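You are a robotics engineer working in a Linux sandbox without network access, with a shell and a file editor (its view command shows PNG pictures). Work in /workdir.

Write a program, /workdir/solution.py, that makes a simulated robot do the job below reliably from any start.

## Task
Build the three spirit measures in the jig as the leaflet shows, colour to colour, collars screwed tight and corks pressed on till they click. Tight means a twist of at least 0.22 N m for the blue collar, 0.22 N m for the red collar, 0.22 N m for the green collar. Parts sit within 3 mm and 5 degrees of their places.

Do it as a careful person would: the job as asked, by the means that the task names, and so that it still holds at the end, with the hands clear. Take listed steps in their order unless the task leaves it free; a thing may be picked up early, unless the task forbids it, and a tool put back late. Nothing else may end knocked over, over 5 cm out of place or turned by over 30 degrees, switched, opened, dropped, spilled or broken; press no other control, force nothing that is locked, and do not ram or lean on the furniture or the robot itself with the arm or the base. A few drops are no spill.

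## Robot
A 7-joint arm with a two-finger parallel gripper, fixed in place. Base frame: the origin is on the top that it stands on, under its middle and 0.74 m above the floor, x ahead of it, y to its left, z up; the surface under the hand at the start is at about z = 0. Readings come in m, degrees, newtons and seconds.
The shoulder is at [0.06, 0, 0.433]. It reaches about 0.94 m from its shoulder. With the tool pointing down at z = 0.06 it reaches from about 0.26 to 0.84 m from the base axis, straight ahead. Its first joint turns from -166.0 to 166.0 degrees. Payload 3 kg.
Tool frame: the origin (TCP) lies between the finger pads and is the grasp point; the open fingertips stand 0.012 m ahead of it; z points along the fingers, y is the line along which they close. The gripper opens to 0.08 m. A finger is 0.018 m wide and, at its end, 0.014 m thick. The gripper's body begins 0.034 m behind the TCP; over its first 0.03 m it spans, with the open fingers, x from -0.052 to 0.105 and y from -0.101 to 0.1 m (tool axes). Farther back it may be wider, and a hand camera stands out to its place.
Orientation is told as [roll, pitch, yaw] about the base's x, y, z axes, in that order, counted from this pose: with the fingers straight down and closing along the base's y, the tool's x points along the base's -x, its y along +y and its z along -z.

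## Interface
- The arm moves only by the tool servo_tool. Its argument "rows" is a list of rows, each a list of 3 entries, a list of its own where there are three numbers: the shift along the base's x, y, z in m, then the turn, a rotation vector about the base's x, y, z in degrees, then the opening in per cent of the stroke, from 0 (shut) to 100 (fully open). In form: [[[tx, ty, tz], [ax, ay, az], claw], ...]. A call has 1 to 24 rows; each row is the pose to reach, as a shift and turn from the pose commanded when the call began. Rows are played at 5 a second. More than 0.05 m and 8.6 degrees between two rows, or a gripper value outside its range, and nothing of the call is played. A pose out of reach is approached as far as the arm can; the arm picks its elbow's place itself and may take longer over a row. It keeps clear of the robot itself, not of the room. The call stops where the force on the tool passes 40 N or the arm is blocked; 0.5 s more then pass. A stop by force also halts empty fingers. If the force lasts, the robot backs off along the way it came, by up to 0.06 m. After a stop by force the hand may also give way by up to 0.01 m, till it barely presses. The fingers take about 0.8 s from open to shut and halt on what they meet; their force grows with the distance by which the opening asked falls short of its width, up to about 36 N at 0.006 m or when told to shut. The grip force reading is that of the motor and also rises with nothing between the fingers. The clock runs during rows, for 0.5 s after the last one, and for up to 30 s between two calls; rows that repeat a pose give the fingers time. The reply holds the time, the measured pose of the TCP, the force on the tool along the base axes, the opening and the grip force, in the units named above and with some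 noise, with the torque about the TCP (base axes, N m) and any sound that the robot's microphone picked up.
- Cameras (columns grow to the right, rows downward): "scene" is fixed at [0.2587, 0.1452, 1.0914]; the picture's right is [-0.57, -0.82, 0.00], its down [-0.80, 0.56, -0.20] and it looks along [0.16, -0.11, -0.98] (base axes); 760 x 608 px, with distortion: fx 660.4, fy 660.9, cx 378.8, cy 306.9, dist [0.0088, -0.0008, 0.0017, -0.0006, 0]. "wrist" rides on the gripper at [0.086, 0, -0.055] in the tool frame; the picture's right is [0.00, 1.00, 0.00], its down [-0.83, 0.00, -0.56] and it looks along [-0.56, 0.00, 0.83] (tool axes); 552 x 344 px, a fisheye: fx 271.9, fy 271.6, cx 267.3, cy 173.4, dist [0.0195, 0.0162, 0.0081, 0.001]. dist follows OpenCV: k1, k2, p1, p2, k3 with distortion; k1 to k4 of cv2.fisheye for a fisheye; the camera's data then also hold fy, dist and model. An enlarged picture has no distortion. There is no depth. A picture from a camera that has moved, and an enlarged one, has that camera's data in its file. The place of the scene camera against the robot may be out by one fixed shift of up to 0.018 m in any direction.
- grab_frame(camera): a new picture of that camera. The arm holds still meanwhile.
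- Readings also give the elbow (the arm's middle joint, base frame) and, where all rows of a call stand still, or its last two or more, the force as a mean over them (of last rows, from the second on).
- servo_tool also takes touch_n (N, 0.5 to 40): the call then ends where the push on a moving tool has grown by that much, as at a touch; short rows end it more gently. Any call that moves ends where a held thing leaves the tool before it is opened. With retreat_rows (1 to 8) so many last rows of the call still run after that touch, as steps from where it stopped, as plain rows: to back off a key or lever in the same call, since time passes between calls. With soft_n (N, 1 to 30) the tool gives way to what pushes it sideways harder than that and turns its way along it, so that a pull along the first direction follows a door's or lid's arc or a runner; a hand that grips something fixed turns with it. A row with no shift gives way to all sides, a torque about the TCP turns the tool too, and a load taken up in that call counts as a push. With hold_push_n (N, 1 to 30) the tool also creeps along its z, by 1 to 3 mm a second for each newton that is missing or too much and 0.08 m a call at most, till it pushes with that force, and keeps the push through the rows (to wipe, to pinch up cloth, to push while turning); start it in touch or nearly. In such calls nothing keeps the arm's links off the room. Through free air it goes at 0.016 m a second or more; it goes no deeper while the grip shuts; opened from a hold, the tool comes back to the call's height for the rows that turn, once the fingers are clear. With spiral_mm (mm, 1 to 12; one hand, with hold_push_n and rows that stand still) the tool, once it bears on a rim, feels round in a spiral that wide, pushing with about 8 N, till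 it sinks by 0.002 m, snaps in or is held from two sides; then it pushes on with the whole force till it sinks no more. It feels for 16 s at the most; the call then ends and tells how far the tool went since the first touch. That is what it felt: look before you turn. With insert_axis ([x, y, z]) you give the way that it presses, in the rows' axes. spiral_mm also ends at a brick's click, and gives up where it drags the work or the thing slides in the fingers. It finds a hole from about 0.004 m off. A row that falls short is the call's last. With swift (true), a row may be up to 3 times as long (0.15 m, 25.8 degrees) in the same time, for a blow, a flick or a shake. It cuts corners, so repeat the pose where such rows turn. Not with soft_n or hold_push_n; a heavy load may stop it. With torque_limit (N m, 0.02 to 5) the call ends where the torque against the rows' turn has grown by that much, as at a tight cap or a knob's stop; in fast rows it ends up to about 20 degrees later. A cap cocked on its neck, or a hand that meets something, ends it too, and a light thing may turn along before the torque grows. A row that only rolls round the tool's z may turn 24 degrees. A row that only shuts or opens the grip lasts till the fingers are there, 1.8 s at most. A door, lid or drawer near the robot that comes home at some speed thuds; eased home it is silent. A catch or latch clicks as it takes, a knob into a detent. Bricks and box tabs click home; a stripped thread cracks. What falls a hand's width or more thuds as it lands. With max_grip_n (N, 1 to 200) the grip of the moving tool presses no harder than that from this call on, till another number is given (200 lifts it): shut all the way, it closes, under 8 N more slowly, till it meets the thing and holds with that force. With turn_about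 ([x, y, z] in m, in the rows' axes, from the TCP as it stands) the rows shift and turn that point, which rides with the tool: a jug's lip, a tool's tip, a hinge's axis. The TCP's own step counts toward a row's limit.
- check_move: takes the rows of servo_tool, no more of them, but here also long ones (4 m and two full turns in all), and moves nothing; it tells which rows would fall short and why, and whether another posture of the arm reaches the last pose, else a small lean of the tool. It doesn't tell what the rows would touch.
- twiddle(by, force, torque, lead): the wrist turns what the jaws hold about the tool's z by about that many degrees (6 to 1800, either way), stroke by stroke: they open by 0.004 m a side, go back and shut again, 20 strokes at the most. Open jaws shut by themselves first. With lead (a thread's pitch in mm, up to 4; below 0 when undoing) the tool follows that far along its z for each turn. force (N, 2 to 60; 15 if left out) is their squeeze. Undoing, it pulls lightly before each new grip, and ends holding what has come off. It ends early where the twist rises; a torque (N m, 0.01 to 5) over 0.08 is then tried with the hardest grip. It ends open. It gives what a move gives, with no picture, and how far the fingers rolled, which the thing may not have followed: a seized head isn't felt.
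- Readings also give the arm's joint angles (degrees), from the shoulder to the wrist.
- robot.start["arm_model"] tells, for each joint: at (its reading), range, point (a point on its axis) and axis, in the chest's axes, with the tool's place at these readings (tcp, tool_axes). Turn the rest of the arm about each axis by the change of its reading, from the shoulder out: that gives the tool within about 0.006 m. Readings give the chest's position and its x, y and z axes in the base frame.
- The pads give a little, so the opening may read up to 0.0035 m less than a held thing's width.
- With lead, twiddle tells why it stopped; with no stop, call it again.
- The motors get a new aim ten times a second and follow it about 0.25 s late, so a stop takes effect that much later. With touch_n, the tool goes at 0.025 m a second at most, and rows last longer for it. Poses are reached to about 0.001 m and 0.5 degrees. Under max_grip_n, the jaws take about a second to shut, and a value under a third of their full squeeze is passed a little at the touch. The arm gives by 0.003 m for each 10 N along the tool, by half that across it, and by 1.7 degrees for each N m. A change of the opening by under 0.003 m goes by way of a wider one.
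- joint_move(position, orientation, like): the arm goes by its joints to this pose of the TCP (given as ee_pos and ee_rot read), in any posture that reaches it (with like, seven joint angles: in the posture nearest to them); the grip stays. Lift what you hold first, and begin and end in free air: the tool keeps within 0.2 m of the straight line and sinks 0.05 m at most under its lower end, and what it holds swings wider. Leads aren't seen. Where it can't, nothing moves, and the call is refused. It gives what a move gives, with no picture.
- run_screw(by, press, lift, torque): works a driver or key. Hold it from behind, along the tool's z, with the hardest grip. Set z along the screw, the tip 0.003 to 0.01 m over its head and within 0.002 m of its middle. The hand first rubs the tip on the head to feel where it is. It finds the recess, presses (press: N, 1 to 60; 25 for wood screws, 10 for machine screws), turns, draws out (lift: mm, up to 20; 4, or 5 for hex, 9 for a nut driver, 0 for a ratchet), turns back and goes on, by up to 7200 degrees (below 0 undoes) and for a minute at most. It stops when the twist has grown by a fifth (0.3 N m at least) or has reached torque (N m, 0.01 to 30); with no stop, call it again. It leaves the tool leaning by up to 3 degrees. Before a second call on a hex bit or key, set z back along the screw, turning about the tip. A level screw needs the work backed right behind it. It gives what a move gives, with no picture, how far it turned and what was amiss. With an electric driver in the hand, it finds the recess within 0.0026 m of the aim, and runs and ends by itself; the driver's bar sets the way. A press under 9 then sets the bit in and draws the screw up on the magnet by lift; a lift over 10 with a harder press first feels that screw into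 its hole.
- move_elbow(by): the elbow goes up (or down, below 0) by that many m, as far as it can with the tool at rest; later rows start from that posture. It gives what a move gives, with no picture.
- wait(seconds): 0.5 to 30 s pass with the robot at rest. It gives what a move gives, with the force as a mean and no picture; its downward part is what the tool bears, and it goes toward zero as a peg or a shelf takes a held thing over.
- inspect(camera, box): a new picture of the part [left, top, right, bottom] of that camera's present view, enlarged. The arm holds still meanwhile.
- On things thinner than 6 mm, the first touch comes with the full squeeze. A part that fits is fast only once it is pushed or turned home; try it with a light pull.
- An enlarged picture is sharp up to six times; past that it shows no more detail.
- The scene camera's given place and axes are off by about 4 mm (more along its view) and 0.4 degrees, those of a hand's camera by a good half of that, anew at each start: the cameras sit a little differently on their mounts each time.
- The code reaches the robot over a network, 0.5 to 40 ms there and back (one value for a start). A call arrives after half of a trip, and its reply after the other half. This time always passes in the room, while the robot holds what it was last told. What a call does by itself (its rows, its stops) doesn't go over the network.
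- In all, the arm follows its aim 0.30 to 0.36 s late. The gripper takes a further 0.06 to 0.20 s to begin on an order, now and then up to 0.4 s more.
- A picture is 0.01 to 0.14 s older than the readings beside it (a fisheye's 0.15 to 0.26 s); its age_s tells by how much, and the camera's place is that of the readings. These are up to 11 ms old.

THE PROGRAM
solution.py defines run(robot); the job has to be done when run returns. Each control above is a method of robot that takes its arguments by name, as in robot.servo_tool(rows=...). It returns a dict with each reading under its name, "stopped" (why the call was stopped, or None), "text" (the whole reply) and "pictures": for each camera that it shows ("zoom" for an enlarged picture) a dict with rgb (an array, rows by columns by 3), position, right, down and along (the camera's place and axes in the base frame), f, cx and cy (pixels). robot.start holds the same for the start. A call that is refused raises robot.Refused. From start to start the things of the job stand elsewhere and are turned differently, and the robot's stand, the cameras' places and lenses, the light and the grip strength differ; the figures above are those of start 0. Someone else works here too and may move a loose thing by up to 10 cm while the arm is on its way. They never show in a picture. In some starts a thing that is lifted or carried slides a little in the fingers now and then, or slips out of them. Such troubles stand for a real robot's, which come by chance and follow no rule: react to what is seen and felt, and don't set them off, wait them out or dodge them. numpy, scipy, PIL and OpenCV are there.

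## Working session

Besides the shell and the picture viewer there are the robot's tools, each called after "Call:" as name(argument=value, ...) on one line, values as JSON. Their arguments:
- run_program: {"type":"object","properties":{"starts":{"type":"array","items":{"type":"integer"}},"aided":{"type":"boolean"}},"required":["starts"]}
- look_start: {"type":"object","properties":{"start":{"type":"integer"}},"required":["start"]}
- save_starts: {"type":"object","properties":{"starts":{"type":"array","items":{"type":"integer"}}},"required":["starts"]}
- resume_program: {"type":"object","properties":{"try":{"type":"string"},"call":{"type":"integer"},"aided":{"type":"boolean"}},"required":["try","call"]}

Start 0 reads:
t: 0.0
ee_pos: [0.293, -0.3689, 0.3362]
ee_rot: [0.0, 0.0, 0.0]
contact_force: [-0.1, -0.7, 0.4]
torque: [-0.01, -0.03, -0.01]
gripper_width: 0.0801
grip_force: 0.1
joint angles: [-57.6, -11.1, -0.1, 146.5, 0.0, 44.6, -57.8]
elbow: [0.0687, -0.0166, 0.7586]
chest position: [-0.0, 0.0001, 0.4328]
chest axes: [[1.0, 0.0002, 0.0], [-0.0002, 1.0, 0.0], [0.0, 0.0, 1.0]]
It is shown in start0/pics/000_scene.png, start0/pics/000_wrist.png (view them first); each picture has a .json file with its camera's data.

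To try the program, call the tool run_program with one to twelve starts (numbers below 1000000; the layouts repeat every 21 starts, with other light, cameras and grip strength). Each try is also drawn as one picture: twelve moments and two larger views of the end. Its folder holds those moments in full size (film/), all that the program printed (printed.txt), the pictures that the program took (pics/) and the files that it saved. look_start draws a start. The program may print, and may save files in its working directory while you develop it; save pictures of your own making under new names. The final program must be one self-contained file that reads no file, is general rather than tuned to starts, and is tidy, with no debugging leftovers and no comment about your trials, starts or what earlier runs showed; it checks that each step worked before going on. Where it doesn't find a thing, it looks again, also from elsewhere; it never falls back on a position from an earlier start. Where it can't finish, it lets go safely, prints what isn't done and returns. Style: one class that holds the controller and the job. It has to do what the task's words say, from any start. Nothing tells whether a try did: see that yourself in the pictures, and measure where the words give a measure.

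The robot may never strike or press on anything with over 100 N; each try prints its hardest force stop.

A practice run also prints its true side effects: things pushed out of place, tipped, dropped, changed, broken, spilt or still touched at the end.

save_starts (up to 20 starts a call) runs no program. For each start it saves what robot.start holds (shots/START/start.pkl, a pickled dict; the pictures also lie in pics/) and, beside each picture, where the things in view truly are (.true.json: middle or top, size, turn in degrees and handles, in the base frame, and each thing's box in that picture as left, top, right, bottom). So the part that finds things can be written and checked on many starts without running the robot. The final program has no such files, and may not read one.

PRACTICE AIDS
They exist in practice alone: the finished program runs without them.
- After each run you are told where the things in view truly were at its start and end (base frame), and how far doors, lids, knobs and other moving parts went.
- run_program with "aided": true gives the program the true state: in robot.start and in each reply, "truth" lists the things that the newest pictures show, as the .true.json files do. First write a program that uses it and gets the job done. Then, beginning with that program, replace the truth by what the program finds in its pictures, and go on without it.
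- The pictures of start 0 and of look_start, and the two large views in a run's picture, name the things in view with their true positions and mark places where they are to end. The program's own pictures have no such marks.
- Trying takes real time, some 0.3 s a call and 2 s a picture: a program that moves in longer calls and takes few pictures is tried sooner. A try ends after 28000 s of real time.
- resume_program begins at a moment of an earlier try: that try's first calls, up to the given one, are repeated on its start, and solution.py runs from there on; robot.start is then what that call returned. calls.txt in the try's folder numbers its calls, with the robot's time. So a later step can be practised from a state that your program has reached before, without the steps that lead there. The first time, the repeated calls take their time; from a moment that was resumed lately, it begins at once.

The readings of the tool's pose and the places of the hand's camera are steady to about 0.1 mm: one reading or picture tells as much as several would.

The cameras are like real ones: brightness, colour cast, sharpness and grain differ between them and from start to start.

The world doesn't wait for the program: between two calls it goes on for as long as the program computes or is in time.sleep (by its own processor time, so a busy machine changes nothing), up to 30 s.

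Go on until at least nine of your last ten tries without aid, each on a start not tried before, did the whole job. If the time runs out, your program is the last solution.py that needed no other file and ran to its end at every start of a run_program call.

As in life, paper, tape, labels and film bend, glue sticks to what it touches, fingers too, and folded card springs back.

```bash
cd /workdir; ls -laR . | head -50; cat start0/pics/*.json; nproc; python3 --version
```

```text
.:
total 16
drwxr-xr-x  4 agent agent 4096 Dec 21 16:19 .
drwxr-xr-x 22 root  root  4096 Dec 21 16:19 ..
drwxr-xr-x  2 agent agent 4096 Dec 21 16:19 pics
drwxr-xr-x  3 agent agent 4096 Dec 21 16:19 start0

./pics:
total 8
drwxr-xr-x 2 agent agent 4096 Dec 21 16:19 .
drwxr-xr-x 4 agent agent 4096 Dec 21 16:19 ..

./start0:
total 12
drwxr-xr-x 3 agent agent 4096 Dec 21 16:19 .
drwxr-xr-x 4 agent agent 4096 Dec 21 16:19 ..
drwxr-xr-x 2 agent agent 4096 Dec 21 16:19 pics

./start0/pics:
total 812
drwxr-xr-x 2 agent agent   4096 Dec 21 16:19 .
drwxr-xr-x 3 agent agent   4096 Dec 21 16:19 ..
-rw-r--r-- 1 agent agent    278 Jan  1  1970 000_scene.json
-rw-r--r-- 1 agent agent 549757 Jan  1  1970 000_scene.png
-rw-r--r-- 1 agent agent    271 Jan  1  1970 000_wrist.json
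-rw-r--r-- 1 agent agent 258052 Jan  1  1970 000_wrist.png
{"position": [0.2587, 0.1452, 1.0914], "right": [-0.5734, -0.8192, 0.0], "down": [-0.8033, 0.5623, -0.1962], "along": [0.1607, -0.1125, -0.9806], "f": 660.4, "cx": 378.8, "cy": 306.9, "fy": 660.9, "dist": [0.0088, -0.0008, 0.0017, -0.0006, 0], "model": "radial", "age_s": 0.045}{"position": [0.2062, -0.3682, 0.3903], "right": [0.0004, 1.0, 0.0002], "down": [0.8274, -0.0003, 0.5615], "along": [0.5615, -0.0001, -0.8274], "f": 271.9, "cx": 267.3, "cy": 173.4, "fy": 271.6, "dist": [0.0195, 0.0162, 0.0081, 0.001], "model": "fisheye", "age_s": 0.172}2
Python 3.13.15
```

View /workdir/start0/pics/000_scene.png

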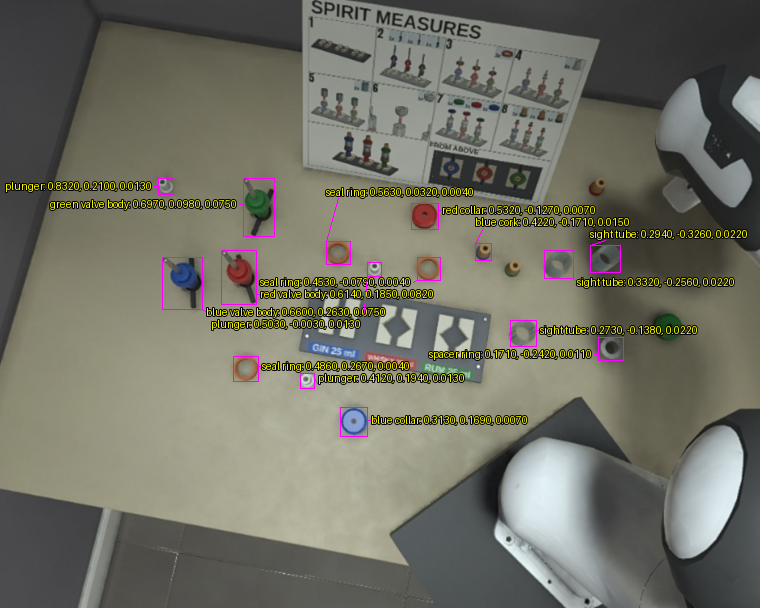

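View /workdir/start0/pics/000_wrist.png

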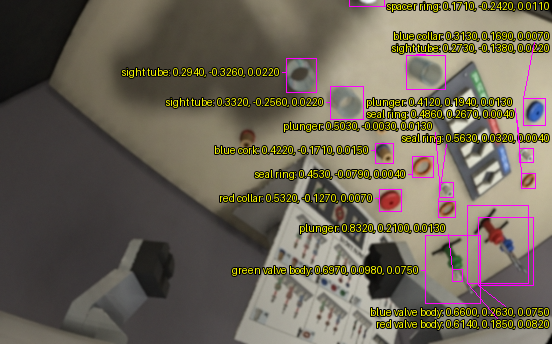

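Call:
save_starts(starts=[0,1,2,3,4,5,6,7,8,9])

```text
shots/0: start.pkl, pics/000_scene.true.json, pics/000_wrist.true.json
shots/1: start.pkl, pics/000_scene.true.json, pics/000_wrist.true.json
shots/2: start.pkl, pics/000_scene.true.json, pics/000_wrist.true.json
shots/3: start.pkl, pics/000_scene.true.json, pics/000_wrist.true.json
shots/4: start.pkl, pics/000_scene.true.json, pics/000_wrist.true.json
shots/5: start.pkl, pics/000_scene.true.json, pics/000_wrist.true.json
shots/6: start.pkl, pics/000_scene.true.json, pics/000_wrist.true.json
shots/7: start.pkl, pics/000_scene.true.json, pics/000_wrist.true.json
shots/8: start.pkl, pics/000_scene.true.json, pics/000_wrist.true.json
shots/9: start.pkl, pics/000_scene.true.json, pics/000_wrist.true.json
```

```bash
cd /workdir; ls -R shots | head -30; cat shots/0/pics/*scene*.true.json; pip list 2>/dev/null; free -g
```

```text
shots:
0
1
2
3
4
5
6
7
8
9

shots/0:
pics
start.pkl

shots/0/pics:
000_scene.json
000_scene.png
000_scene.true.json
000_wrist.json
000_wrist.png
000_wrist.true.json

shots/1:
pics
start.pkl

shots/1/pics:
000_scene.json
{"time_s": 0.0, "things": [{"name": "blue valve body", "centre": [0.66, 0.263, 0.075], "size": [0.04, 0.088, 0.149], "yaw": 61.0, "tilt": 0, "foot_top_z": [0.0, 0.149], "box": [162, 257, 202, 309]}, {"name": "seal ring", "centre": [0.453, -0.079, 0.004], "size": [0.039, 0.039, 0.008], "yaw": 134.0, "tilt": 0, "foot_top_z": [0.0, 0.008], "box": [417, 257, 440, 280]}, {"name": "plunger", "centre": [0.832, 0.21, 0.013], "size": [0.023, 0.023, 0.026], "yaw": 18.0, "tilt": 0, "foot_top_z": [0.0, 0.026], "box": [158, 178, 173, 194]}, {"name": "sight tube", "centre": [0.273, -0.138, 0.022], "size": [0.036, 0.036, 0.044], "yaw": -71.0, "tilt": 0, "foot_top_z": [0.0, 0.044], "box": [510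, 320, 536, 346]}, {"name": "red valve body", "centre": [0.614, 0.185, 0.082], "size": [0.04, 0.088, 0.164], "yaw": -105.0, "tilt": 0, "foot_top_z": [0.0, 0.164], "box": [221, 250, 256, 304]}, {"name": "seal ring", "centre": [0.563, 0.032, 0.004], "size": [0.039, 0.039, 0.008], "yaw": 152.0, "tilt": 0, "foot_top_z": [0.0, 0.008], "box": [326, 241, 350, 264]}, {"name": "plunger", "centre": [0.503, -0.003, 0.013], "size": [0.023, 0.023, 0.026], "yaw": -3.0, "tilt": 0, "foot_top_z": [0.0, 0.026], "box": [367, 262, 381, 276]}, {"name": "sight tube", "centre": [0.332, -0.256, 0.022], "size": [0.036, 0.036, 0.044], "yaw": -150.0, "tilt": 0, "foot_top_z": [0.0, 0.044], "box": [544, 250, 573, 278]}, {"name": "spacer ring", "centre": [0.171, -0.242, 0.011], "size": [0.036, 0.036, 0.021], "yaw": 8.0, "tilt": 0, "foot_top_z": [0.0, 0.021], "box": [598, 337, 623, 360]}, {"name": "green valve body", "centre": [0.697, 0.098, 0.075], "size": [0.04, 0.088, 0.149], "yaw": 35.0, "tilt": 0, "foot_top_z": [0.0, 0.149], "box": [243, 178, 274, 236]}, {"name": "seal ring", "centre": [0.486, 0.267, 0.004], "size": [0.039, 0.039, 0.008], "yaw": 146.0, "tilt": 0, "foot_top_z": [0.0, 0.008], "box": [233, 356, 258, 381]}, {"name": "plunger", "centre": [0.412, 0.194, 0.013], "size": [0.023, 0.023, 0.026], "yaw": -152.0, "tilt": 0, "foot_top_z": [0.0, 0.026], "box": [300, 373, 314, 388]}, {"name": "sight tube", "centre": [0.294, -0.326, 0.022], "size": [0.036, 0.036, 0.044], "yaw": 22.0, "tilt": 0, "foot_top_z": [0.0, 0.044], "box": [590, 245, 620, 272]}, {"name": "blue collar", "centre": [0.313, 0.169, 0.007], "size": [0.044, 0.044, 0.014], "yaw": 29.0, "tilt": 0, "foot_top_z": [0.0, 0.014], "box": [340, 407, 367, 436]}, {"name": "blue cork", "centre": [0.422, -0.171, 0.015], "size": [0.025, 0.025,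 0.03], "yaw": -133.0, "tilt": 0, "foot_top_z": [0.0, 0.03], "box": [475, 243, 491, 260]}, {"name": "red collar", "centre": [0.532, -0.127, 0.007], "size": [0.044, 0.044, 0.014], "yaw": 142.0, "tilt": 0, "foot_top_z": [0.0, 0.014], "box": [411, 203, 438, 229]}]}               total        used        free      shared  buff/cache   available
Mem:               3           0           3           0           0           3
Swap:              0           0           0
```

```bash
cd /workdir; python3 -c "
import pickle,numpy as np
s=pickle.load(open('shots/0/start.pkl','rb'))
for k,v in s.items():
    if k=='pictures':
        for c,p in v.items(): print(c,{a:(b if a!='rgb' else b.shape) for a,b in p.items()})
    else: print(k,':',v)
"
python3 -c "
import cv2,numpy as np
ims=[cv2.imread(f'/workdir/shots/{i}/pics/000_scene.png') for i in range(10)]
print([im.shape for im in ims])
cv2.imwrite('/tmp/m1.png',np.vstack([np.hstack(ims[0:2]),np.hstack(ims[2:4])]))
cv2.imwrite('/tmp/m2.png',np.vstack([np.hstack(ims[4:6]),np.hstack(ims[6:8])]))
import scipy; print(cv2.__version__,scipy.__version__,np.__version__)
"; python3 -c "import torch"; python3 -c "import sklearn"; python3 -c "import matplotlib"; python3 -c "import numba"; which gcc g++ cc
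```

```text
stopped : None
text : t: 0.0
ee_pos: [0.293, -0.3689, 0.3362]
ee_rot: [0.0, 0.0, 0.0]
contact_force: [-0.1, -0.7, 0.4]
torque: [-0.01, -0.03, -0.01]
gripper_width: 0.0801
grip_force: 0.1
joint angles: [-57.6, -11.1, -0.1, 146.5, 0.0, 44.6, -57.8]
elbow: [0.0687, -0.0166, 0.7586]
chest position: [-0.0, 0.0001, 0.4328]
chest axes: [[1.0, 0.0002, 0.0], [-0.0002, 1.0, 0.0], [0.0, 0.0, 1.0]]
t : 0.0
ee_pos : [0.293, -0.3689, 0.3362]
ee_rot : [0.0, 0.0, 0.0]
contact_force : [-0.1, -0.7, 0.4]
torque : [-0.01, -0.03, -0.01]
gripper_width : 0.0801
grip_force : 0.1
joint angles : [-57.6, -11.1, -0.1, 146.5, 0.0, 44.6, -57.8]
elbow : [0.0687, -0.0166, 0.7586]
chest position : [-0.0, 0.0001, 0.4328]
chest axes : [[1.0, 0.0002, 0.0], [-0.0002, 1.0, 0.0], [0.0, 0.0, 1.0]]
scene {'position': array([0.2587, 0.1452, 1.0914]), 'right': array([-0.5734, -0.8192,  0.    ]), 'down': array([-0.8033,  0.5623, -0.1962]), 'along': array([ 0.1607, -0.1125, -0.9806]), 'f': 660.4, 'cx': 378.8, 'cy': 306.9, 'fy': 660.9, 'dist': array([ 0.0088, -0.0008,  0.0017, -0.0006,  0.    ]), 'model': 'radial', 'age_s': 0.045, 'rgb': (608, 760, 3)}
wrist {'position': array([ 0.2062, -0.3682,  0.3903]), 'right': array([4.e-04, 1.e+00, 2.e-04]), 'down': array([ 8.274e-01, -3.000e-04,  5.615e-01]), 'along': array([ 5.615e-01, -1.000e-04, -8.274e-01]), 'f': 271.9, 'cx': 267.3, 'cy': 173.4, 'fy': 271.6, 'dist': array([0.0195, 0.0162, 0.0081, 0.001 ]), 'model': 'fisheye', 'age_s': 0.172, 'rgb': (344, 552, 3)}
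arm_model : {'at': [-57.63, -11.1, -0.14, 146.54, -0.04, 44.55, -57.75], 'range': [[-164.0, 164.0], [-99.0, 99.0], [-164.0, 164.0], [6.0, 174.0], [-164.0, 164.0], [-33.0, 179.0], [-209.0, 119.0]], 'point': [[0.06, 0.0, 0.0], [0.06, 0.0, 0.0], [0.0274, 0.0514, 0.3101], [0.0706, -0.0171, 0.326], [0.2457, -0.2947, 0.1103], [0.2457, -0.2947, 0.1103], [0.2927, -0.3691, 0.0033]], 'axis': [[0.0, 0.0, 1.0], [0.8446, 0.5353, 0.0], [-0.1031, 0.1626, 0.9813], [0.8459, 0.5333, 0.0005], [0.3745, -0.5933, -0.7126], [0.8456, 0.5338, 0.0], [0.0, 0.0, -1.0]], 'slides': [False, False, False, False, False, False, False], 'tcp': [0.2927, -0.3691, -0.0967], 'tool_axes': [[-1.0, -0.0003, 0.0], [-0.0003, 1.0, 0.0], [0.0, 0.0, -1.0]]}
[(608, 760, 3), (608, 760, 3), (608, 760, 3), (608, 760, 3), (608, 760, 3), (608, 760, 3), (608, 760, 3), (608, 760, 3), (608, 760, 3), (608, 760, 3)]
4.12.0 1.16.1 2.3.5Traceback (most recent call last):
  File "<string>", line 1, in <module>
    import torch
ModuleNotFoundError: No module named 'torch'
Traceback (most recent call last):
  File "<string>", line 1, in <module>
    import sklearn
ModuleNotFoundError: No module named 'sklearn'
Traceback (most recent call last):
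  File "<string>", line 1, in <module>
    import matplotlib
ModuleNotFoundError: No module named 'matplotlib'
Traceback (most recent call last):
  File "<string>", line 1, in <module>
    import numba
ModuleNotFoundError: No module named 'numba'
which: no gcc in (/usr/local/sbin:/usr/local/bin:/usr/sbin:/usr/bin:/sbin:/bin)
which: no g++ in (/usr/local/sbin:/usr/local/bin:/usr/sbin:/usr/bin:/sbin:/bin)
which: no cc in (/usr/local/sbin:/usr/local/bin:/usr/sbin:/usr/bin:/sbin:/bin)
```

View /tmp/m1.png

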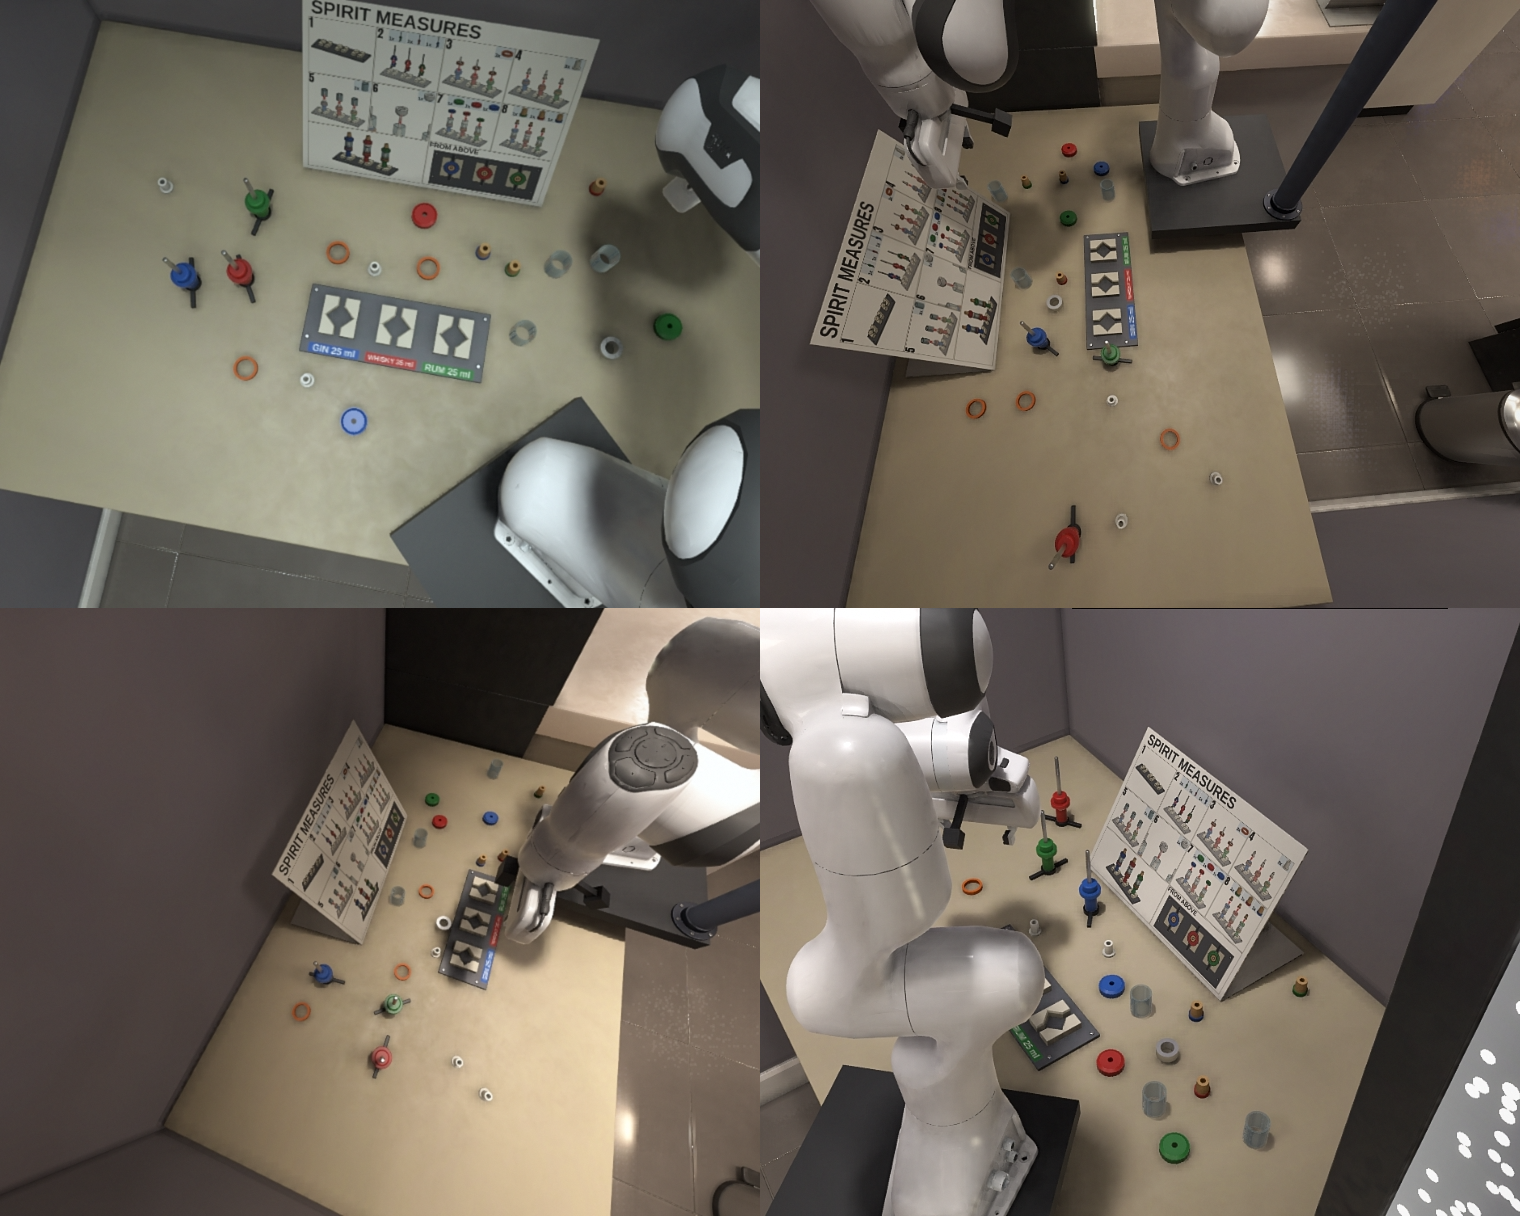

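View /tmp/m2.png

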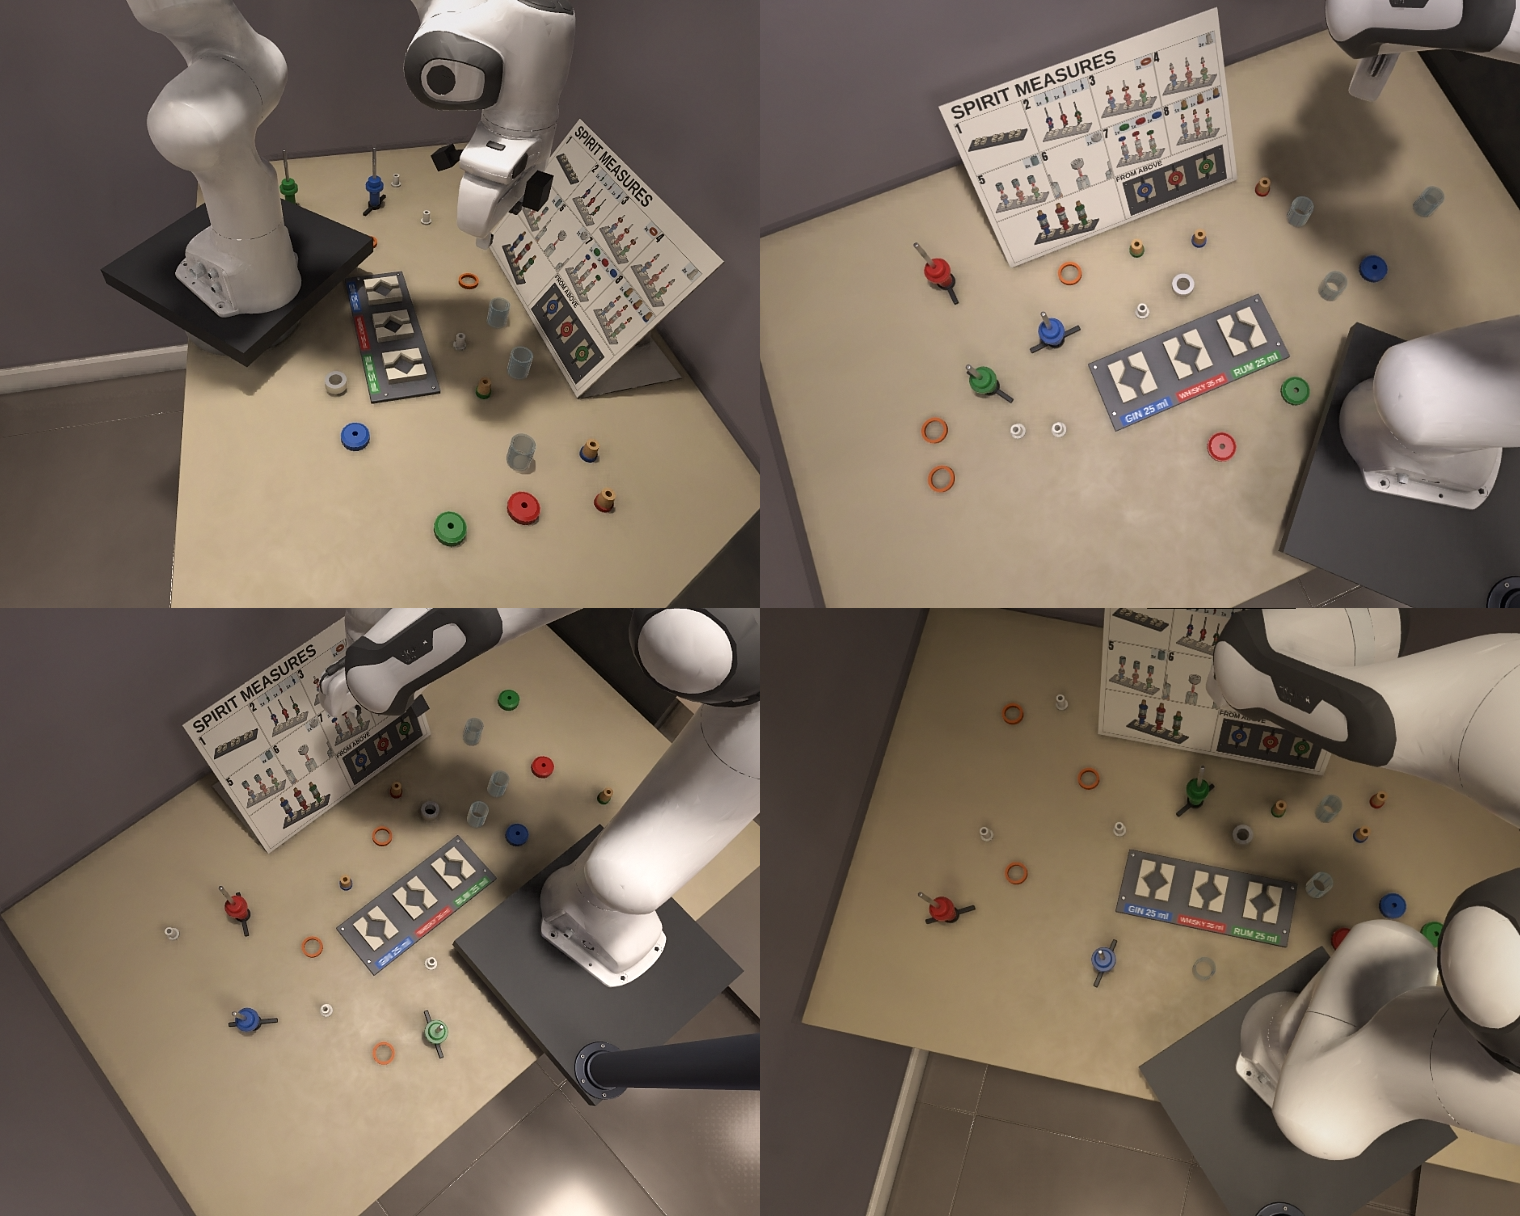

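```bash
cd /workdir; cat > solution.py <<'E'
def run(robot):
    for box in ([300,0,600,215],[300,15,450,125],[440,30,600,150],[300,70,450,190],[420,90,580,210],[290,270,500,400],[150,170,290,320],[400,190,640,370]):
        r=robot.inspect(camera="scene",box=box)
        print(r["text"]); print({k:(v if k!='rgb' else v.shape) for k,v in r["pictures"]["zoom"].items()})
    print(robot.start.get("truth"))
E
for i in 0 1 2 3 4 5 6 7 8 9; do python3 -c "
import pickle,json
s=pickle.load(open('shots/$i/start.pkl','rb'))
print($i,s['ee_pos'],s['ee_rot'],s['joint angles'],s['chest position'],s['pictures']['scene']['position'],s['pictures']['scene']['f'],s['pictures']['wrist']['f'])
t=json.load(open('shots/$i/pics/000_scene.true.json'))['things']
print('   ',[(a['name'],a['centre'],a['size'][2]) for a in t])
"; done
```

```text
0 [0.293, -0.3689, 0.3362] [0.0, 0.0, 0.0] [-57.6, -11.1, -0.1, 146.5, 0.0, 44.6, -57.8] [-0.0, 0.0001, 0.4328] [0.2587 0.1452 1.0914] 660.4 271.9
    [('blue valve body', [0.66, 0.263, 0.075], 0.149), ('seal ring', [0.453, -0.079, 0.004], 0.008), ('plunger', [0.832, 0.21, 0.013], 0.026), ('sight tube', [0.273, -0.138, 0.022], 0.044), ('red valve body', [0.614, 0.185, 0.082], 0.164), ('seal ring', [0.563, 0.032, 0.004], 0.008), ('plunger', [0.503, -0.003, 0.013], 0.026), ('sight tube', [0.332, -0.256, 0.022], 0.044), ('spacer ring', [0.171, -0.242, 0.011], 0.021), ('green valve body', [0.697, 0.098, 0.075], 0.149), ('seal ring', [0.486, 0.267, 0.004], 0.008), ('plunger', [0.412, 0.194, 0.013], 0.026), ('sight tube', [0.294, -0.326, 0.022], 0.044), ('blue collar', [0.313, 0.169, 0.007], 0.014), ('blue cork', [0.422, -0.171, 0.015], 0.03), ('red collar', [0.532, -0.127, 0.007], 0.014)]
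1 [0.4815, 0.1667, 0.2818] [0.0, 0.0, 0.0] [20.6, -1.7, 1.0, 145.8, 0.0, 35.9, 21.6] [0.0001, -0.0001, 0.433] [0.2194 0.6429 0.7047] 319.4 271.9
    [('blue valve body', [0.413, 0.428, 0.075], 0.149), ('seal ring', [0.549, 0.557, 0.004], 0.008), ('plunger', [0.259, 0.783, 0.013], 0.026), ('sight tube', [0.244, 0.02, 0.022], 0.044), ('red valve body', [0.349, 0.794, 0.082], 0.164), ('seal ring', [0.152, 0.652, 0.004], 0.008), ('plunger', [0.071, 0.73, 0.013], 0.026), ('sight tube', [0.463, 0.268, 0.022], 0.044), ('spacer ring', [0.385, 0.335, 0.011], 0.021), ('green valve body', [0.259, 0.479, 0.075], 0.149), ('seal ring', [0.447, 0.551, 0.004], 0.008), ('plunger', [0.264, 0.567, 0.013], 0.026), ('sight tube', [0.539, 0.0, 0.022], 0.044), ('blue collar', [0.259, -0.073, 0.007], 0.014), ('blue cork', [0.366, -0.044, 0.015], 0.03), ('red collar', [0.35, -0.152, 0.007], 0.014)]
2 [0.2508, 0.3426, 0.2439] [0.0, 0.0, 0.0] [60.1, -4.9, 0.8, 157.7, 0.2, 27.2, 60.8] [0.0, 0.0001, 0.4329] [0.4026 0.6431 0.7048] 300.2 271.9
    [('blue valve body', [0.556, 0.557, 0.075], 0.149), ('seal ring', [0.404, 0.255, 0.004], 0.008), ('plunger', [0.334, 0.408, 0.013], 0.026), ('sight tube', [0.47, 0.304, 0.022], 0.044), ('red valve body', [0.378, 0.667, 0.082], 0.164), ('seal ring', [0.578, 0.645, 0.004], 0.008), ('plunger', [0.224, 0.621, 0.013], 0.026), ('sight tube', [0.33, -0.228, 0.022], 0.044), ('spacer ring', [0.338, 0.332, 0.011], 0.021), ('green valve body', [0.39, 0.564, 0.075], 0.149), ('seal ring', [0.394, 0.48, 0.004], 0.008), ('plunger', [0.155, 0.658, 0.013], 0.026), ('sight tube', [0.47, 0.11, 0.022], 0.044), ('blue collar', [0.299, -0.045, 0.007], 0.014), ('blue cork', [0.29, 0.114, 0.015], 0.03), ('red collar', [0.436, 0.021, 0.007], 0.014)]
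3 [0.4977, 0.1021, 0.2578] [0.0, 0.0, 0.0] [13.0, 1.1, 0.1, 147.0, 0.0, 31.9, 13.1] [0.0001, 0.0002, 0.433] [-0.4169 -0.309   1.0604] 802.0 271.9
    [('blue valve body', [0.607, -0.042, 0.075], 0.149), ('seal ring', [0.31, 0.121, 0.004], 0.008), ('plunger', [0.509, -0.095, 0.013], 0.026), ('sight tube', [0.19, -0.378, 0.022], 0.044), ('red valve body', [0.853, 0.075, 0.082], 0.164), ('seal ring', [0.629, 0.198, 0.004], 0.008), ('plunger', [0.536, 0.048, 0.013], 0.026), ('sight tube', [0.214, -0.225, 0.022], 0.044), ('spacer ring', [0.311, -0.23, 0.011], 0.021), ('green valve body', [0.703, 0.065, 0.075], 0.149), ('seal ring', [0.373, 0.254, 0.004], 0.008), ('plunger', [0.487, 0.293, 0.013], 0.026), ('sight tube', [0.394, -0.173, 0.022], 0.044), ('blue collar', [0.43, -0.117, 0.007], 0.014), ('blue cork', [0.396, -0.266, 0.015], 0.03), ('red collar', [0.278, -0.145, 0.007], 0.014)]
4 [0.4192, 0.1312, 0.3052] [0.0, 0.0, 0.0] [18.5, -16.5, 1.6, 157.7, 0.7, 38.9, 19.5] [-0.0, -0.0, 0.4331] [ 0.6496 -0.4933  0.782 ] 589.5 271.9
    [('blue valve body', [0.008, 0.419, 0.075], 0.149), ('seal ring', [0.074, 0.298, 0.004], 0.008), ('plunger', [0.375, 0.155, 0.013], 0.026), ('sight tube', [0.485, 0.16, 0.022], 0.044), ('red valve body', [0.16, 0.601, 0.082], 0.164), ('plunger', [0.135, 0.435, 0.013], 0.026), ('sight tube', [0.402, 0.247, 0.022], 0.044), ('spacer ring', [0.251, -0.042, 0.011], 0.021), ('green valve body', [-0.143, 0.304, 0.075], 0.149), ('seal ring', [0.308, 0.312, 0.004], 0.008), ('plunger', [-0.001, 0.522, 0.013], 0.026), ('sight tube', [0.559, 0.004, 0.022], 0.044), ('blue collar', [0.336, -0.104, 0.007], 0.014), ('blue cork', [0.642, 0.072, 0.015], 0.03), ('red collar', [0.597, -0.064, 0.007], 0.014), ('red cork', [0.687, 0.008, 0.015], 0.03)]
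5 [0.2749, -0.3987, 0.3232] [0.0, 0.0, 0.0] [-61.1, -6.9, -0.6, 144.3, -0.1, 42.7, -61.6] [0.0002, 0.0001, 0.4332] [0.3435 0.2532 1.0747] 681.5 271.9
    [('blue valve body', [0.572, 0.043, 0.075], 0.149), ('seal ring', [0.596, -0.069, 0.004], 0.008), ('plunger', [0.508, 0.174, 0.013], 0.026), ('sight tube', [0.08, -0.41, 0.022], 0.044), ('red valve body', [0.781, 0.02, 0.082], 0.164), ('seal ring', [0.686, 0.247, 0.004], 0.008), ('plunger', [0.459, -0.053, 0.013], 0.026), ('sight tube', [0.185, -0.204, 0.022], 0.044), ('spacer ring', [0.413, -0.117, 0.011], 0.021), ('green valve body', [0.637, 0.152, 0.075], 0.149), ('seal ring', [0.643, 0.308, 0.004], 0.008), ('plunger', [0.566, 0.199, 0.013], 0.026), ('sight tube', [0.276, -0.311, 0.022], 0.044), ('blue collar', [0.129, -0.266, 0.007], 0.014), ('blue cork', [0.417, -0.206, 0.015], 0.03), ('red collar', [0.264, 0.104, 0.007], 0.014)]
6 [0.5195, 0.0859, 0.2656] [0.0, 0.0, 0.0] [10.2, 2.5, 0.3, 143.5, 0.0, 34.0, 10.6] [0.0001, -0.0001, 0.433] [0.0413 0.4555 1.0871] 596.0 271.9
    [('blue valve body', [0.269, 0.575, 0.075], 0.149), ('seal ring', [0.407, 0.166, 0.004], 0.008), ('plunger', [0.499, 0.598, 0.013], 0.026), ('sight tube', [0.465, -0.119, 0.022], 0.044), ('red valve body', [0.448, 0.474, 0.082], 0.164), ('seal ring', [0.079, 0.425, 0.004], 0.008), ('plunger', [0.151, 0.255, 0.013], 0.026), ('sight tube', [0.319, -0.004, 0.022], 0.044), ('spacer ring', [0.386, 0.061, 0.011], 0.021), ('green valve body', [0.049, 0.334, 0.075], 0.149), ('seal ring', [0.314, 0.408, 0.004], 0.008), ('plunger', [0.204, 0.459, 0.013], 0.026), ('sight tube', [0.344, -0.08, 0.022], 0.044), ('blue collar', [0.242, -0.043, 0.007], 0.014), ('blue cork', [0.373, 0.282, 0.015], 0.03), ('red collar', [0.32, -0.184, 0.007], 0.014)]
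7 [0.4757, -0.2055, 0.3499] [0.0, 0.0, 0.0] [30.6, -14.3, -56.5, 140.3, -15.8, 48.8, -14.5] [0.0, 0.0001, 0.4329] [0.1872 0.1904 1.1193] 654.6 271.9
    [('blue valve body', [0.322, 0.171, 0.075], 0.149), ('seal ring', [0.544, 0.219, 0.004], 0.008), ('plunger', [0.512, 0.022, 0.013], 0.026), ('sight tube', [0.221, 0.037, 0.022], 0.044), ('red valve body', [0.542, 0.354, 0.082], 0.164), ('seal ring', [0.625, 0.016, 0.004], 0.008), ('plunger', [0.634, 0.227, 0.013], 0.026), ('sight tube', [0.233, -0.213, 0.022], 0.044), ('spacer ring', [0.381, -0.154, 0.011], 0.021), ('green valve body', [0.485, -0.124, 0.075], 0.149), ('seal ring', [0.811, 0.067, 0.004], 0.008), ('plunger', [0.778, -0.02, 0.013], 0.026), ('sight tube', [0.338, -0.309, 0.022], 0.044), ('blue collar', [0.134, -0.304, 0.007], 0.014), ('blue cork', [0.268, -0.335, 0.015], 0.03), ('red collar', [0.13, -0.197, 0.007], 0.014)]
8 [0.5223, -0.1545, 0.241] [0.0, 0.0, 0.0] [-23.9, 8.7, 5.3, 140.0, -1.5, 31.4, -17.4] [0.0001, -0.0, 0.4328] [5.0000e-04 2.3290e-01 1.1179e+00] 660.4 271.9
    [('blue valve body', [0.227, 0.606, 0.075], 0.149), ('seal ring', [0.349, 0.536, 0.004], 0.008), ('plunger', [0.37, 0.417, 0.013], 0.026), ('sight tube', [0.354, 0.222, 0.022], 0.044), ('red valve body', [0.574, 0.598, 0.082], 0.164), ('seal ring', [0.173, 0.741, 0.004], 0.008), ('plunger', [0.141, 0.4, 0.013], 0.026), ('sight tube', [0.156, 0.249, 0.022], 0.044), ('spacer ring', [0.285, -0.189, 0.011], 0.021), ('green valve body', [0.439, 0.78, 0.075], 0.149), ('seal ring', [0.341, 0.614, 0.004], 0.008), ('plunger', [0.351, 0.333, 0.013], 0.026), ('sight tube', [0.556, 0.048, 0.022], 0.044), ('blue collar', [0.333, 0.035, 0.007], 0.014), ('blue cork', [0.398, 0.003, 0.015], 0.03), ('red collar', [0.465, 0.134, 0.007], 0.014)]
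9 [0.5036, 0.2443, 0.2479] [0.0, 0.0, 0.0] [28.0, 10.3, 0.8, 136.2, -0.3, 33.6, 29.1] [0.0001, 0.0001, 0.433] [0.0098 0.3572 1.117 ] 659.0 271.9
    [('blue valve body', [0.15, 0.484, 0.075], 0.149), ('seal ring', [0.22, 0.611, 0.004], 0.008), ('plunger', [0.363, 0.451, 0.013], 0.026), ('sight tube', [0.146, 0.272, 0.022], 0.044), ('red valve body', [0.449, 0.728, 0.082], 0.164), ('seal ring', [0.456, 0.618, 0.004], 0.008), ('plunger', [0.279, 0.755, 0.013], 0.026), ('sight tube', [0.463, 0.171, 0.022], 0.044), ('spacer ring', [0.397, -0.07, 0.011], 0.021), ('green valve body', [0.42, 0.53, 0.075], 0.149), ('seal ring', [0.091, 0.6, 0.004], 0.008), ('plunger', [0.358, 0.708, 0.013], 0.026), ('sight tube', [0.222, 0.173, 0.022], 0.044), ('blue collar', [0.315, 0.018, 0.007], 0.014), ('blue cork', [0.209, 0.059, 0.015], 0.03), ('red collar', [0.358, 0.16, 0.007], 0.014)]
```

Call:
run_program(starts=[0], aided=true)

```text
start 0: the program ran to its end; ended at 0 s after 8 calls; force stops 0; side effects: none; picture: runs/002_start0/film.png
truly, at the start (base frame, m): blue valve body middle [0.66, 0.263, 0.075], turned 61.0 degrees; seal ring middle [0.453, -0.079, 0.004], turned 134.0 degrees; plunger middle [0.832, 0.21, 0.013], turned 18.0 degrees; sight tube middle [0.273, -0.138, 0.022], turned -71.0 degrees; red valve body middle [0.614, 0.185, 0.082], turned -105.0 degrees; seal ring middle [0.563, 0.032, 0.004], turned 152.0 degrees; plunger middle [0.503, -0.003, 0.013], turned -3.0 degrees; sight tube middle [0.332, -0.256, 0.022], turned -150.0 degrees; spacer ring middle [0.171, -0.242, 0.011], turned 8.0 degrees; green valve body middle [0.697, 0.098, 0.075], turned 35.0 degrees; seal ring middle [0.486, 0.267, 0.004], turned 146.0 degrees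; plunger middle [0.412, 0.194, 0.013], turned -152.0 degrees; sight tube middle [0.294, -0.326, 0.022], turned 22.0 degrees; blue collar middle [0.313, 0.169, 0.007], turned 29.0 degrees; blue cork middle [0.422, -0.171, 0.015], turned -133.0 degrees; red collar middle [0.532, -0.127, 0.007], turned 142.0 degrees
truly, at the end (base frame, m): blue valve body middle [0.66, 0.263, 0.075], turned 61.0 degrees; seal ring middle [0.453, -0.079, 0.004], turned 134.0 degrees; plunger middle [0.832, 0.21, 0.013], turned 18.0 degrees; sight tube middle [0.273, -0.138, 0.022], turned -71.0 degrees; red valve body middle [0.614, 0.185, 0.082], turned -105.0 degrees; seal ring middle [0.563, 0.032, 0.004], turned 152.0 degrees; plunger middle [0.503, -0.003, 0.013], turned -3.0 degrees; sight tube middle [0.332, -0.256, 0.022], turned -150.0 degrees; spacer ring middle [0.171, -0.242, 0.011], turned 8.0 degrees; green valve body middle [0.697, 0.098, 0.075], turned 35.0 degrees; seal ring middle [0.486, 0.267, 0.004], turned 146.0 degrees; plunger middle [0.412, 0.194, 0.013], turned -152.0 degrees; sight tube middle [0.294, -0.326, 0.022], turned 22.0 degrees; blue collar middle [0.313, 0.169, 0.007], turned 29.0 degrees; blue cork middle [0.422, -0.171, 0.015], turned -133.0 degrees; red collar middle [0.532, -0.127, 0.007], turned 142.0 degrees
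rray([0.2587, 0.1452, 1.0914]), 'right': array([-0.5734, -0.8192,  0.    ]), 'down': array([-0.8033,  0.5623, -0.1962]), 'along': array([ 0.1607, -0.1125, -0.9806]), 'f': 2091.4, 'cx': -67.1, 'cy': 388.7, 'age_s': 0.04, 'rgb': (607, 760, 3)}
[{'name': 'blue valve body', 'centre': [0.66, 0.263, 0.075], 'size': [0.04, 0.088, 0.149], 'yaw': 61.0, 'tilt': 0, 'foot_top_z': [0.0, 0.149]}, {'name': 'seal ring', 'centre': [0.453, -0.079, 0.004], 'size': [0.039, 0.039, 0.008], 'yaw': 134.0, 'tilt': 0, 'foot_top_z': [0.0, 0.008]}, {'name': 'plunger', 'centre': [0.832, 0.21, 0.013], 'size': [0.023, 0.023, 0.026], 'yaw': 18.0, 'tilt': 0, 'foot_top_z': [0.0, 0.026]}, {'name': 'sight tube', 'centre': [0.273, -0.138, 0.022], 'size': [0.036, 0.036, 0.044], 'yaw': -71.0, 'tilt': 0, 'foot_top_z': [0.0, 0.044]}, {'name': 'red valve body', 'centre': [0.614, 0.185, 0.082], 'size': [0.04, 0.088, 0.164], 'yaw': -105.0, 'tilt': 0, 'foot_top_z': [0.0, 0.164]}, {'name': 'seal ring', 'centre': [0.563, 0.032, 0.004], 'size': [0.039, 0.039, 0.008], 'yaw': 152.0, 'tilt': 0, 'foot_top_z': [0.0, 0.008]}, {'name': 'plunger', 'centre': [0.503, -0.003, 0.013], 'size': [0.023, 0.023, 0.026], 'yaw': -3.0, 'tilt': 0, 'foot_top_z': [0.0, 0.026]}, {'name': 'sight tube', 'centre': [0.332, -0.256, 0.022], 'size': [0.036, 0.036, 0.044], 'yaw': -150.0, 'tilt': 0, 'foot_top_z': [0.0, 0.044]}, {'name': 'spacer ring', 'centre': [0.171, -0.242, 0.011], 'size': [0.036, 0.036, 0.021], 'yaw': 8.0, 'tilt': 0, 'foot_top_z': [0.0, 0.021]}, {'name': 'green valve body', 'centre': [0.697, 0.098, 0.075], 'size': [0.04, 0.088, 0.149], 'yaw': 35.0, 'tilt': 0, 'foot_top_z': [0.0, 0.149]}, {'name': 'seal ring', 'centre': [0.486, 0.267, 0.004], 'size': [0.039, 0.039, 0.008], 'yaw': 146.0, 'tilt': 0, 'foot_top_z': [0.0, 0.008]}, {'name':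 'plunger', 'centre': [0.412, 0.194, 0.013], 'size': [0.023, 0.023, 0.026], 'yaw': -152.0, 'tilt': 0, 'foot_top_z': [0.0, 0.026]}, {'name': 'sight tube', 'centre': [0.294, -0.326, 0.022], 'size': [0.036, 0.036, 0.044], 'yaw': 22.0, 'tilt': 0, 'foot_top_z': [0.0, 0.044]}, {'name': 'blue collar', 'centre': [0.313, 0.169, 0.007], 'size': [0.044, 0.044, 0.014], 'yaw': 29.0, 'tilt': 0, 'foot_top_z': [0.0, 0.014]}, {'name': 'blue cork', 'centre': [0.422, -0.171, 0.015], 'size': [0.025, 0.025, 0.03], 'yaw': -133.0, 'tilt': 0, 'foot_top_z': [0.0, 0.03]}, {'name': 'red collar', 'centre': [0.532, -0.127, 0.007], 'size': [0.044, 0.044, 0.014], 'yaw': 142.0, 'tilt': 0, 'foot_top_z': [0.0, 0.014]}]
```

```bash
cd /workdir; ls -R runs/002_start0; cat runs/002_start0/calls.txt; head -c 1500 runs/002_start0/printed.txt
```

```text
runs/002_start0:
calls.txt
film
film.png
pics
printed.txt
solution.py

runs/002_start0/film:
00_0s.png
01_0s.png
02_0s.png
03_0s.png
04_0s.png
05_0s.png
06_0s.png
07_0s.png
08_0s.png
09_0s.png
10_0s.png
11_0s.png

runs/002_start0/pics:
000_scene.json
000_scene.png
000_wrist.json
000_wrist.png
001_zoom.json
001_zoom.png
002_zoom.json
002_zoom.png
003_zoom.json
003_zoom.png
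004_zoom.json
004_zoom.png
005_zoom.json
005_zoom.png
006_zoom.json
006_zoom.png
007_zoom.json
007_zoom.png
008_zoom.json
008_zoom.png
1 0.1 s inspect
2 0.1 s inspect
3 0.2 s inspect
4 0.2 s inspect
5 0.3 s inspect
6 0.3 s inspect
7 0.4 s inspect
8 0.5 s inspect
2.53 times; it has an f, cx and cy of its own
{'position': array([0.2587, 0.1452, 1.0914]), 'right': array([-0.5734, -0.8192,  0.    ]), 'down': array([-0.8033,  0.5623, -0.1962]), 'along': array([ 0.1607, -0.1125, -0.9806]), 'f': 1673.1, 'cx': 199.6, 'cy': 777.3, 'age_s': 0.049, 'rgb': (607, 760, 3)}
5.07 times; it has an f, cx and cy of its own
{'position': array([0.2587, 0.1452, 1.0914]), 'right': array([-0.5734, -0.8192,  0.    ]), 'down': array([-0.8033,  0.5623, -0.1962]), 'along': array([ 0.1607, -0.1125, -0.9806]), 'f': 3345.4, 'cx': 398.7, 'cy': 1503.0, 'age_s': 0.032, 'rgb': (607, 760, 3)}
4.75 times; it has an f, cx and cy of its own
{'position': array([0.2587, 0.1452, 1.0914]), 'right': array([-0.5734, -0.8192,  0.    ]), 'down': array([-0.8033,  0.5623, -0.1962]), 'along': array([ 0.1607, -0.1125, -0.9806]), 'f': 3137.6, 'cx': -290.9, 'cy': 1333.7, 'age_s': 0.036, 'rgb': (607, 760, 3)}
5.05 times; it has an f, cx and cy of its own
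{'position': array([0.2587, 0.1452, 1.0914]), 'right': array([-0.5734, -0.8192,  0.    ]), 'down': array([-0.8033,  0.5623, -0.1962]), 'along': array([ 0.1607, -0.1125, -0.9806]), 'f': 3337.0, 'cx': 398.9, 'cy': 1197.1, 'age_s': 0.019, 'rgb': (607, 760, 3)}
4.75 times; it has an f, cx and cy of its own
{'position': array([0.2587, 0.1452, 1.0914]), 'right': array([-0.5734, -0.8192,  0.    ]), 'down': array([-0.8033,  0.5623, -0.1962]), 'along': array([ 0.1607, -0.1125, -0.9806]), 'f': 3136.0, 'cx': -195.7, 'cy': 1048.3, 'age_s': 0.046, '
```

View /workdir/runs/002_start0/pics/001_zoom.png

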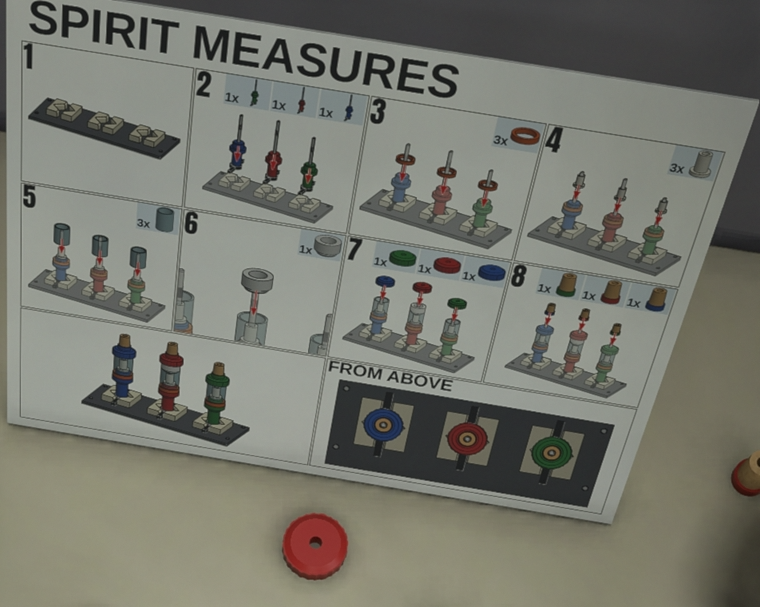

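```bash
cd /workdir/runs/002_start0/pics; python3 -c "
import cv2,numpy as np
ims=[cv2.imread(f'00{i}_zoom.png') for i in range(1,9)]
cv2.imwrite('/tmp/m1.png',np.vstack([np.hstack(ims[1:3]),np.hstack(ims[3:5])]))
cv2.imwrite('/tmp/m2.png',np.vstack([np.hstack(ims[5:7]),np.hstack([ims[7],ims[7]*0])]))
"
```

```text
(no output)
```

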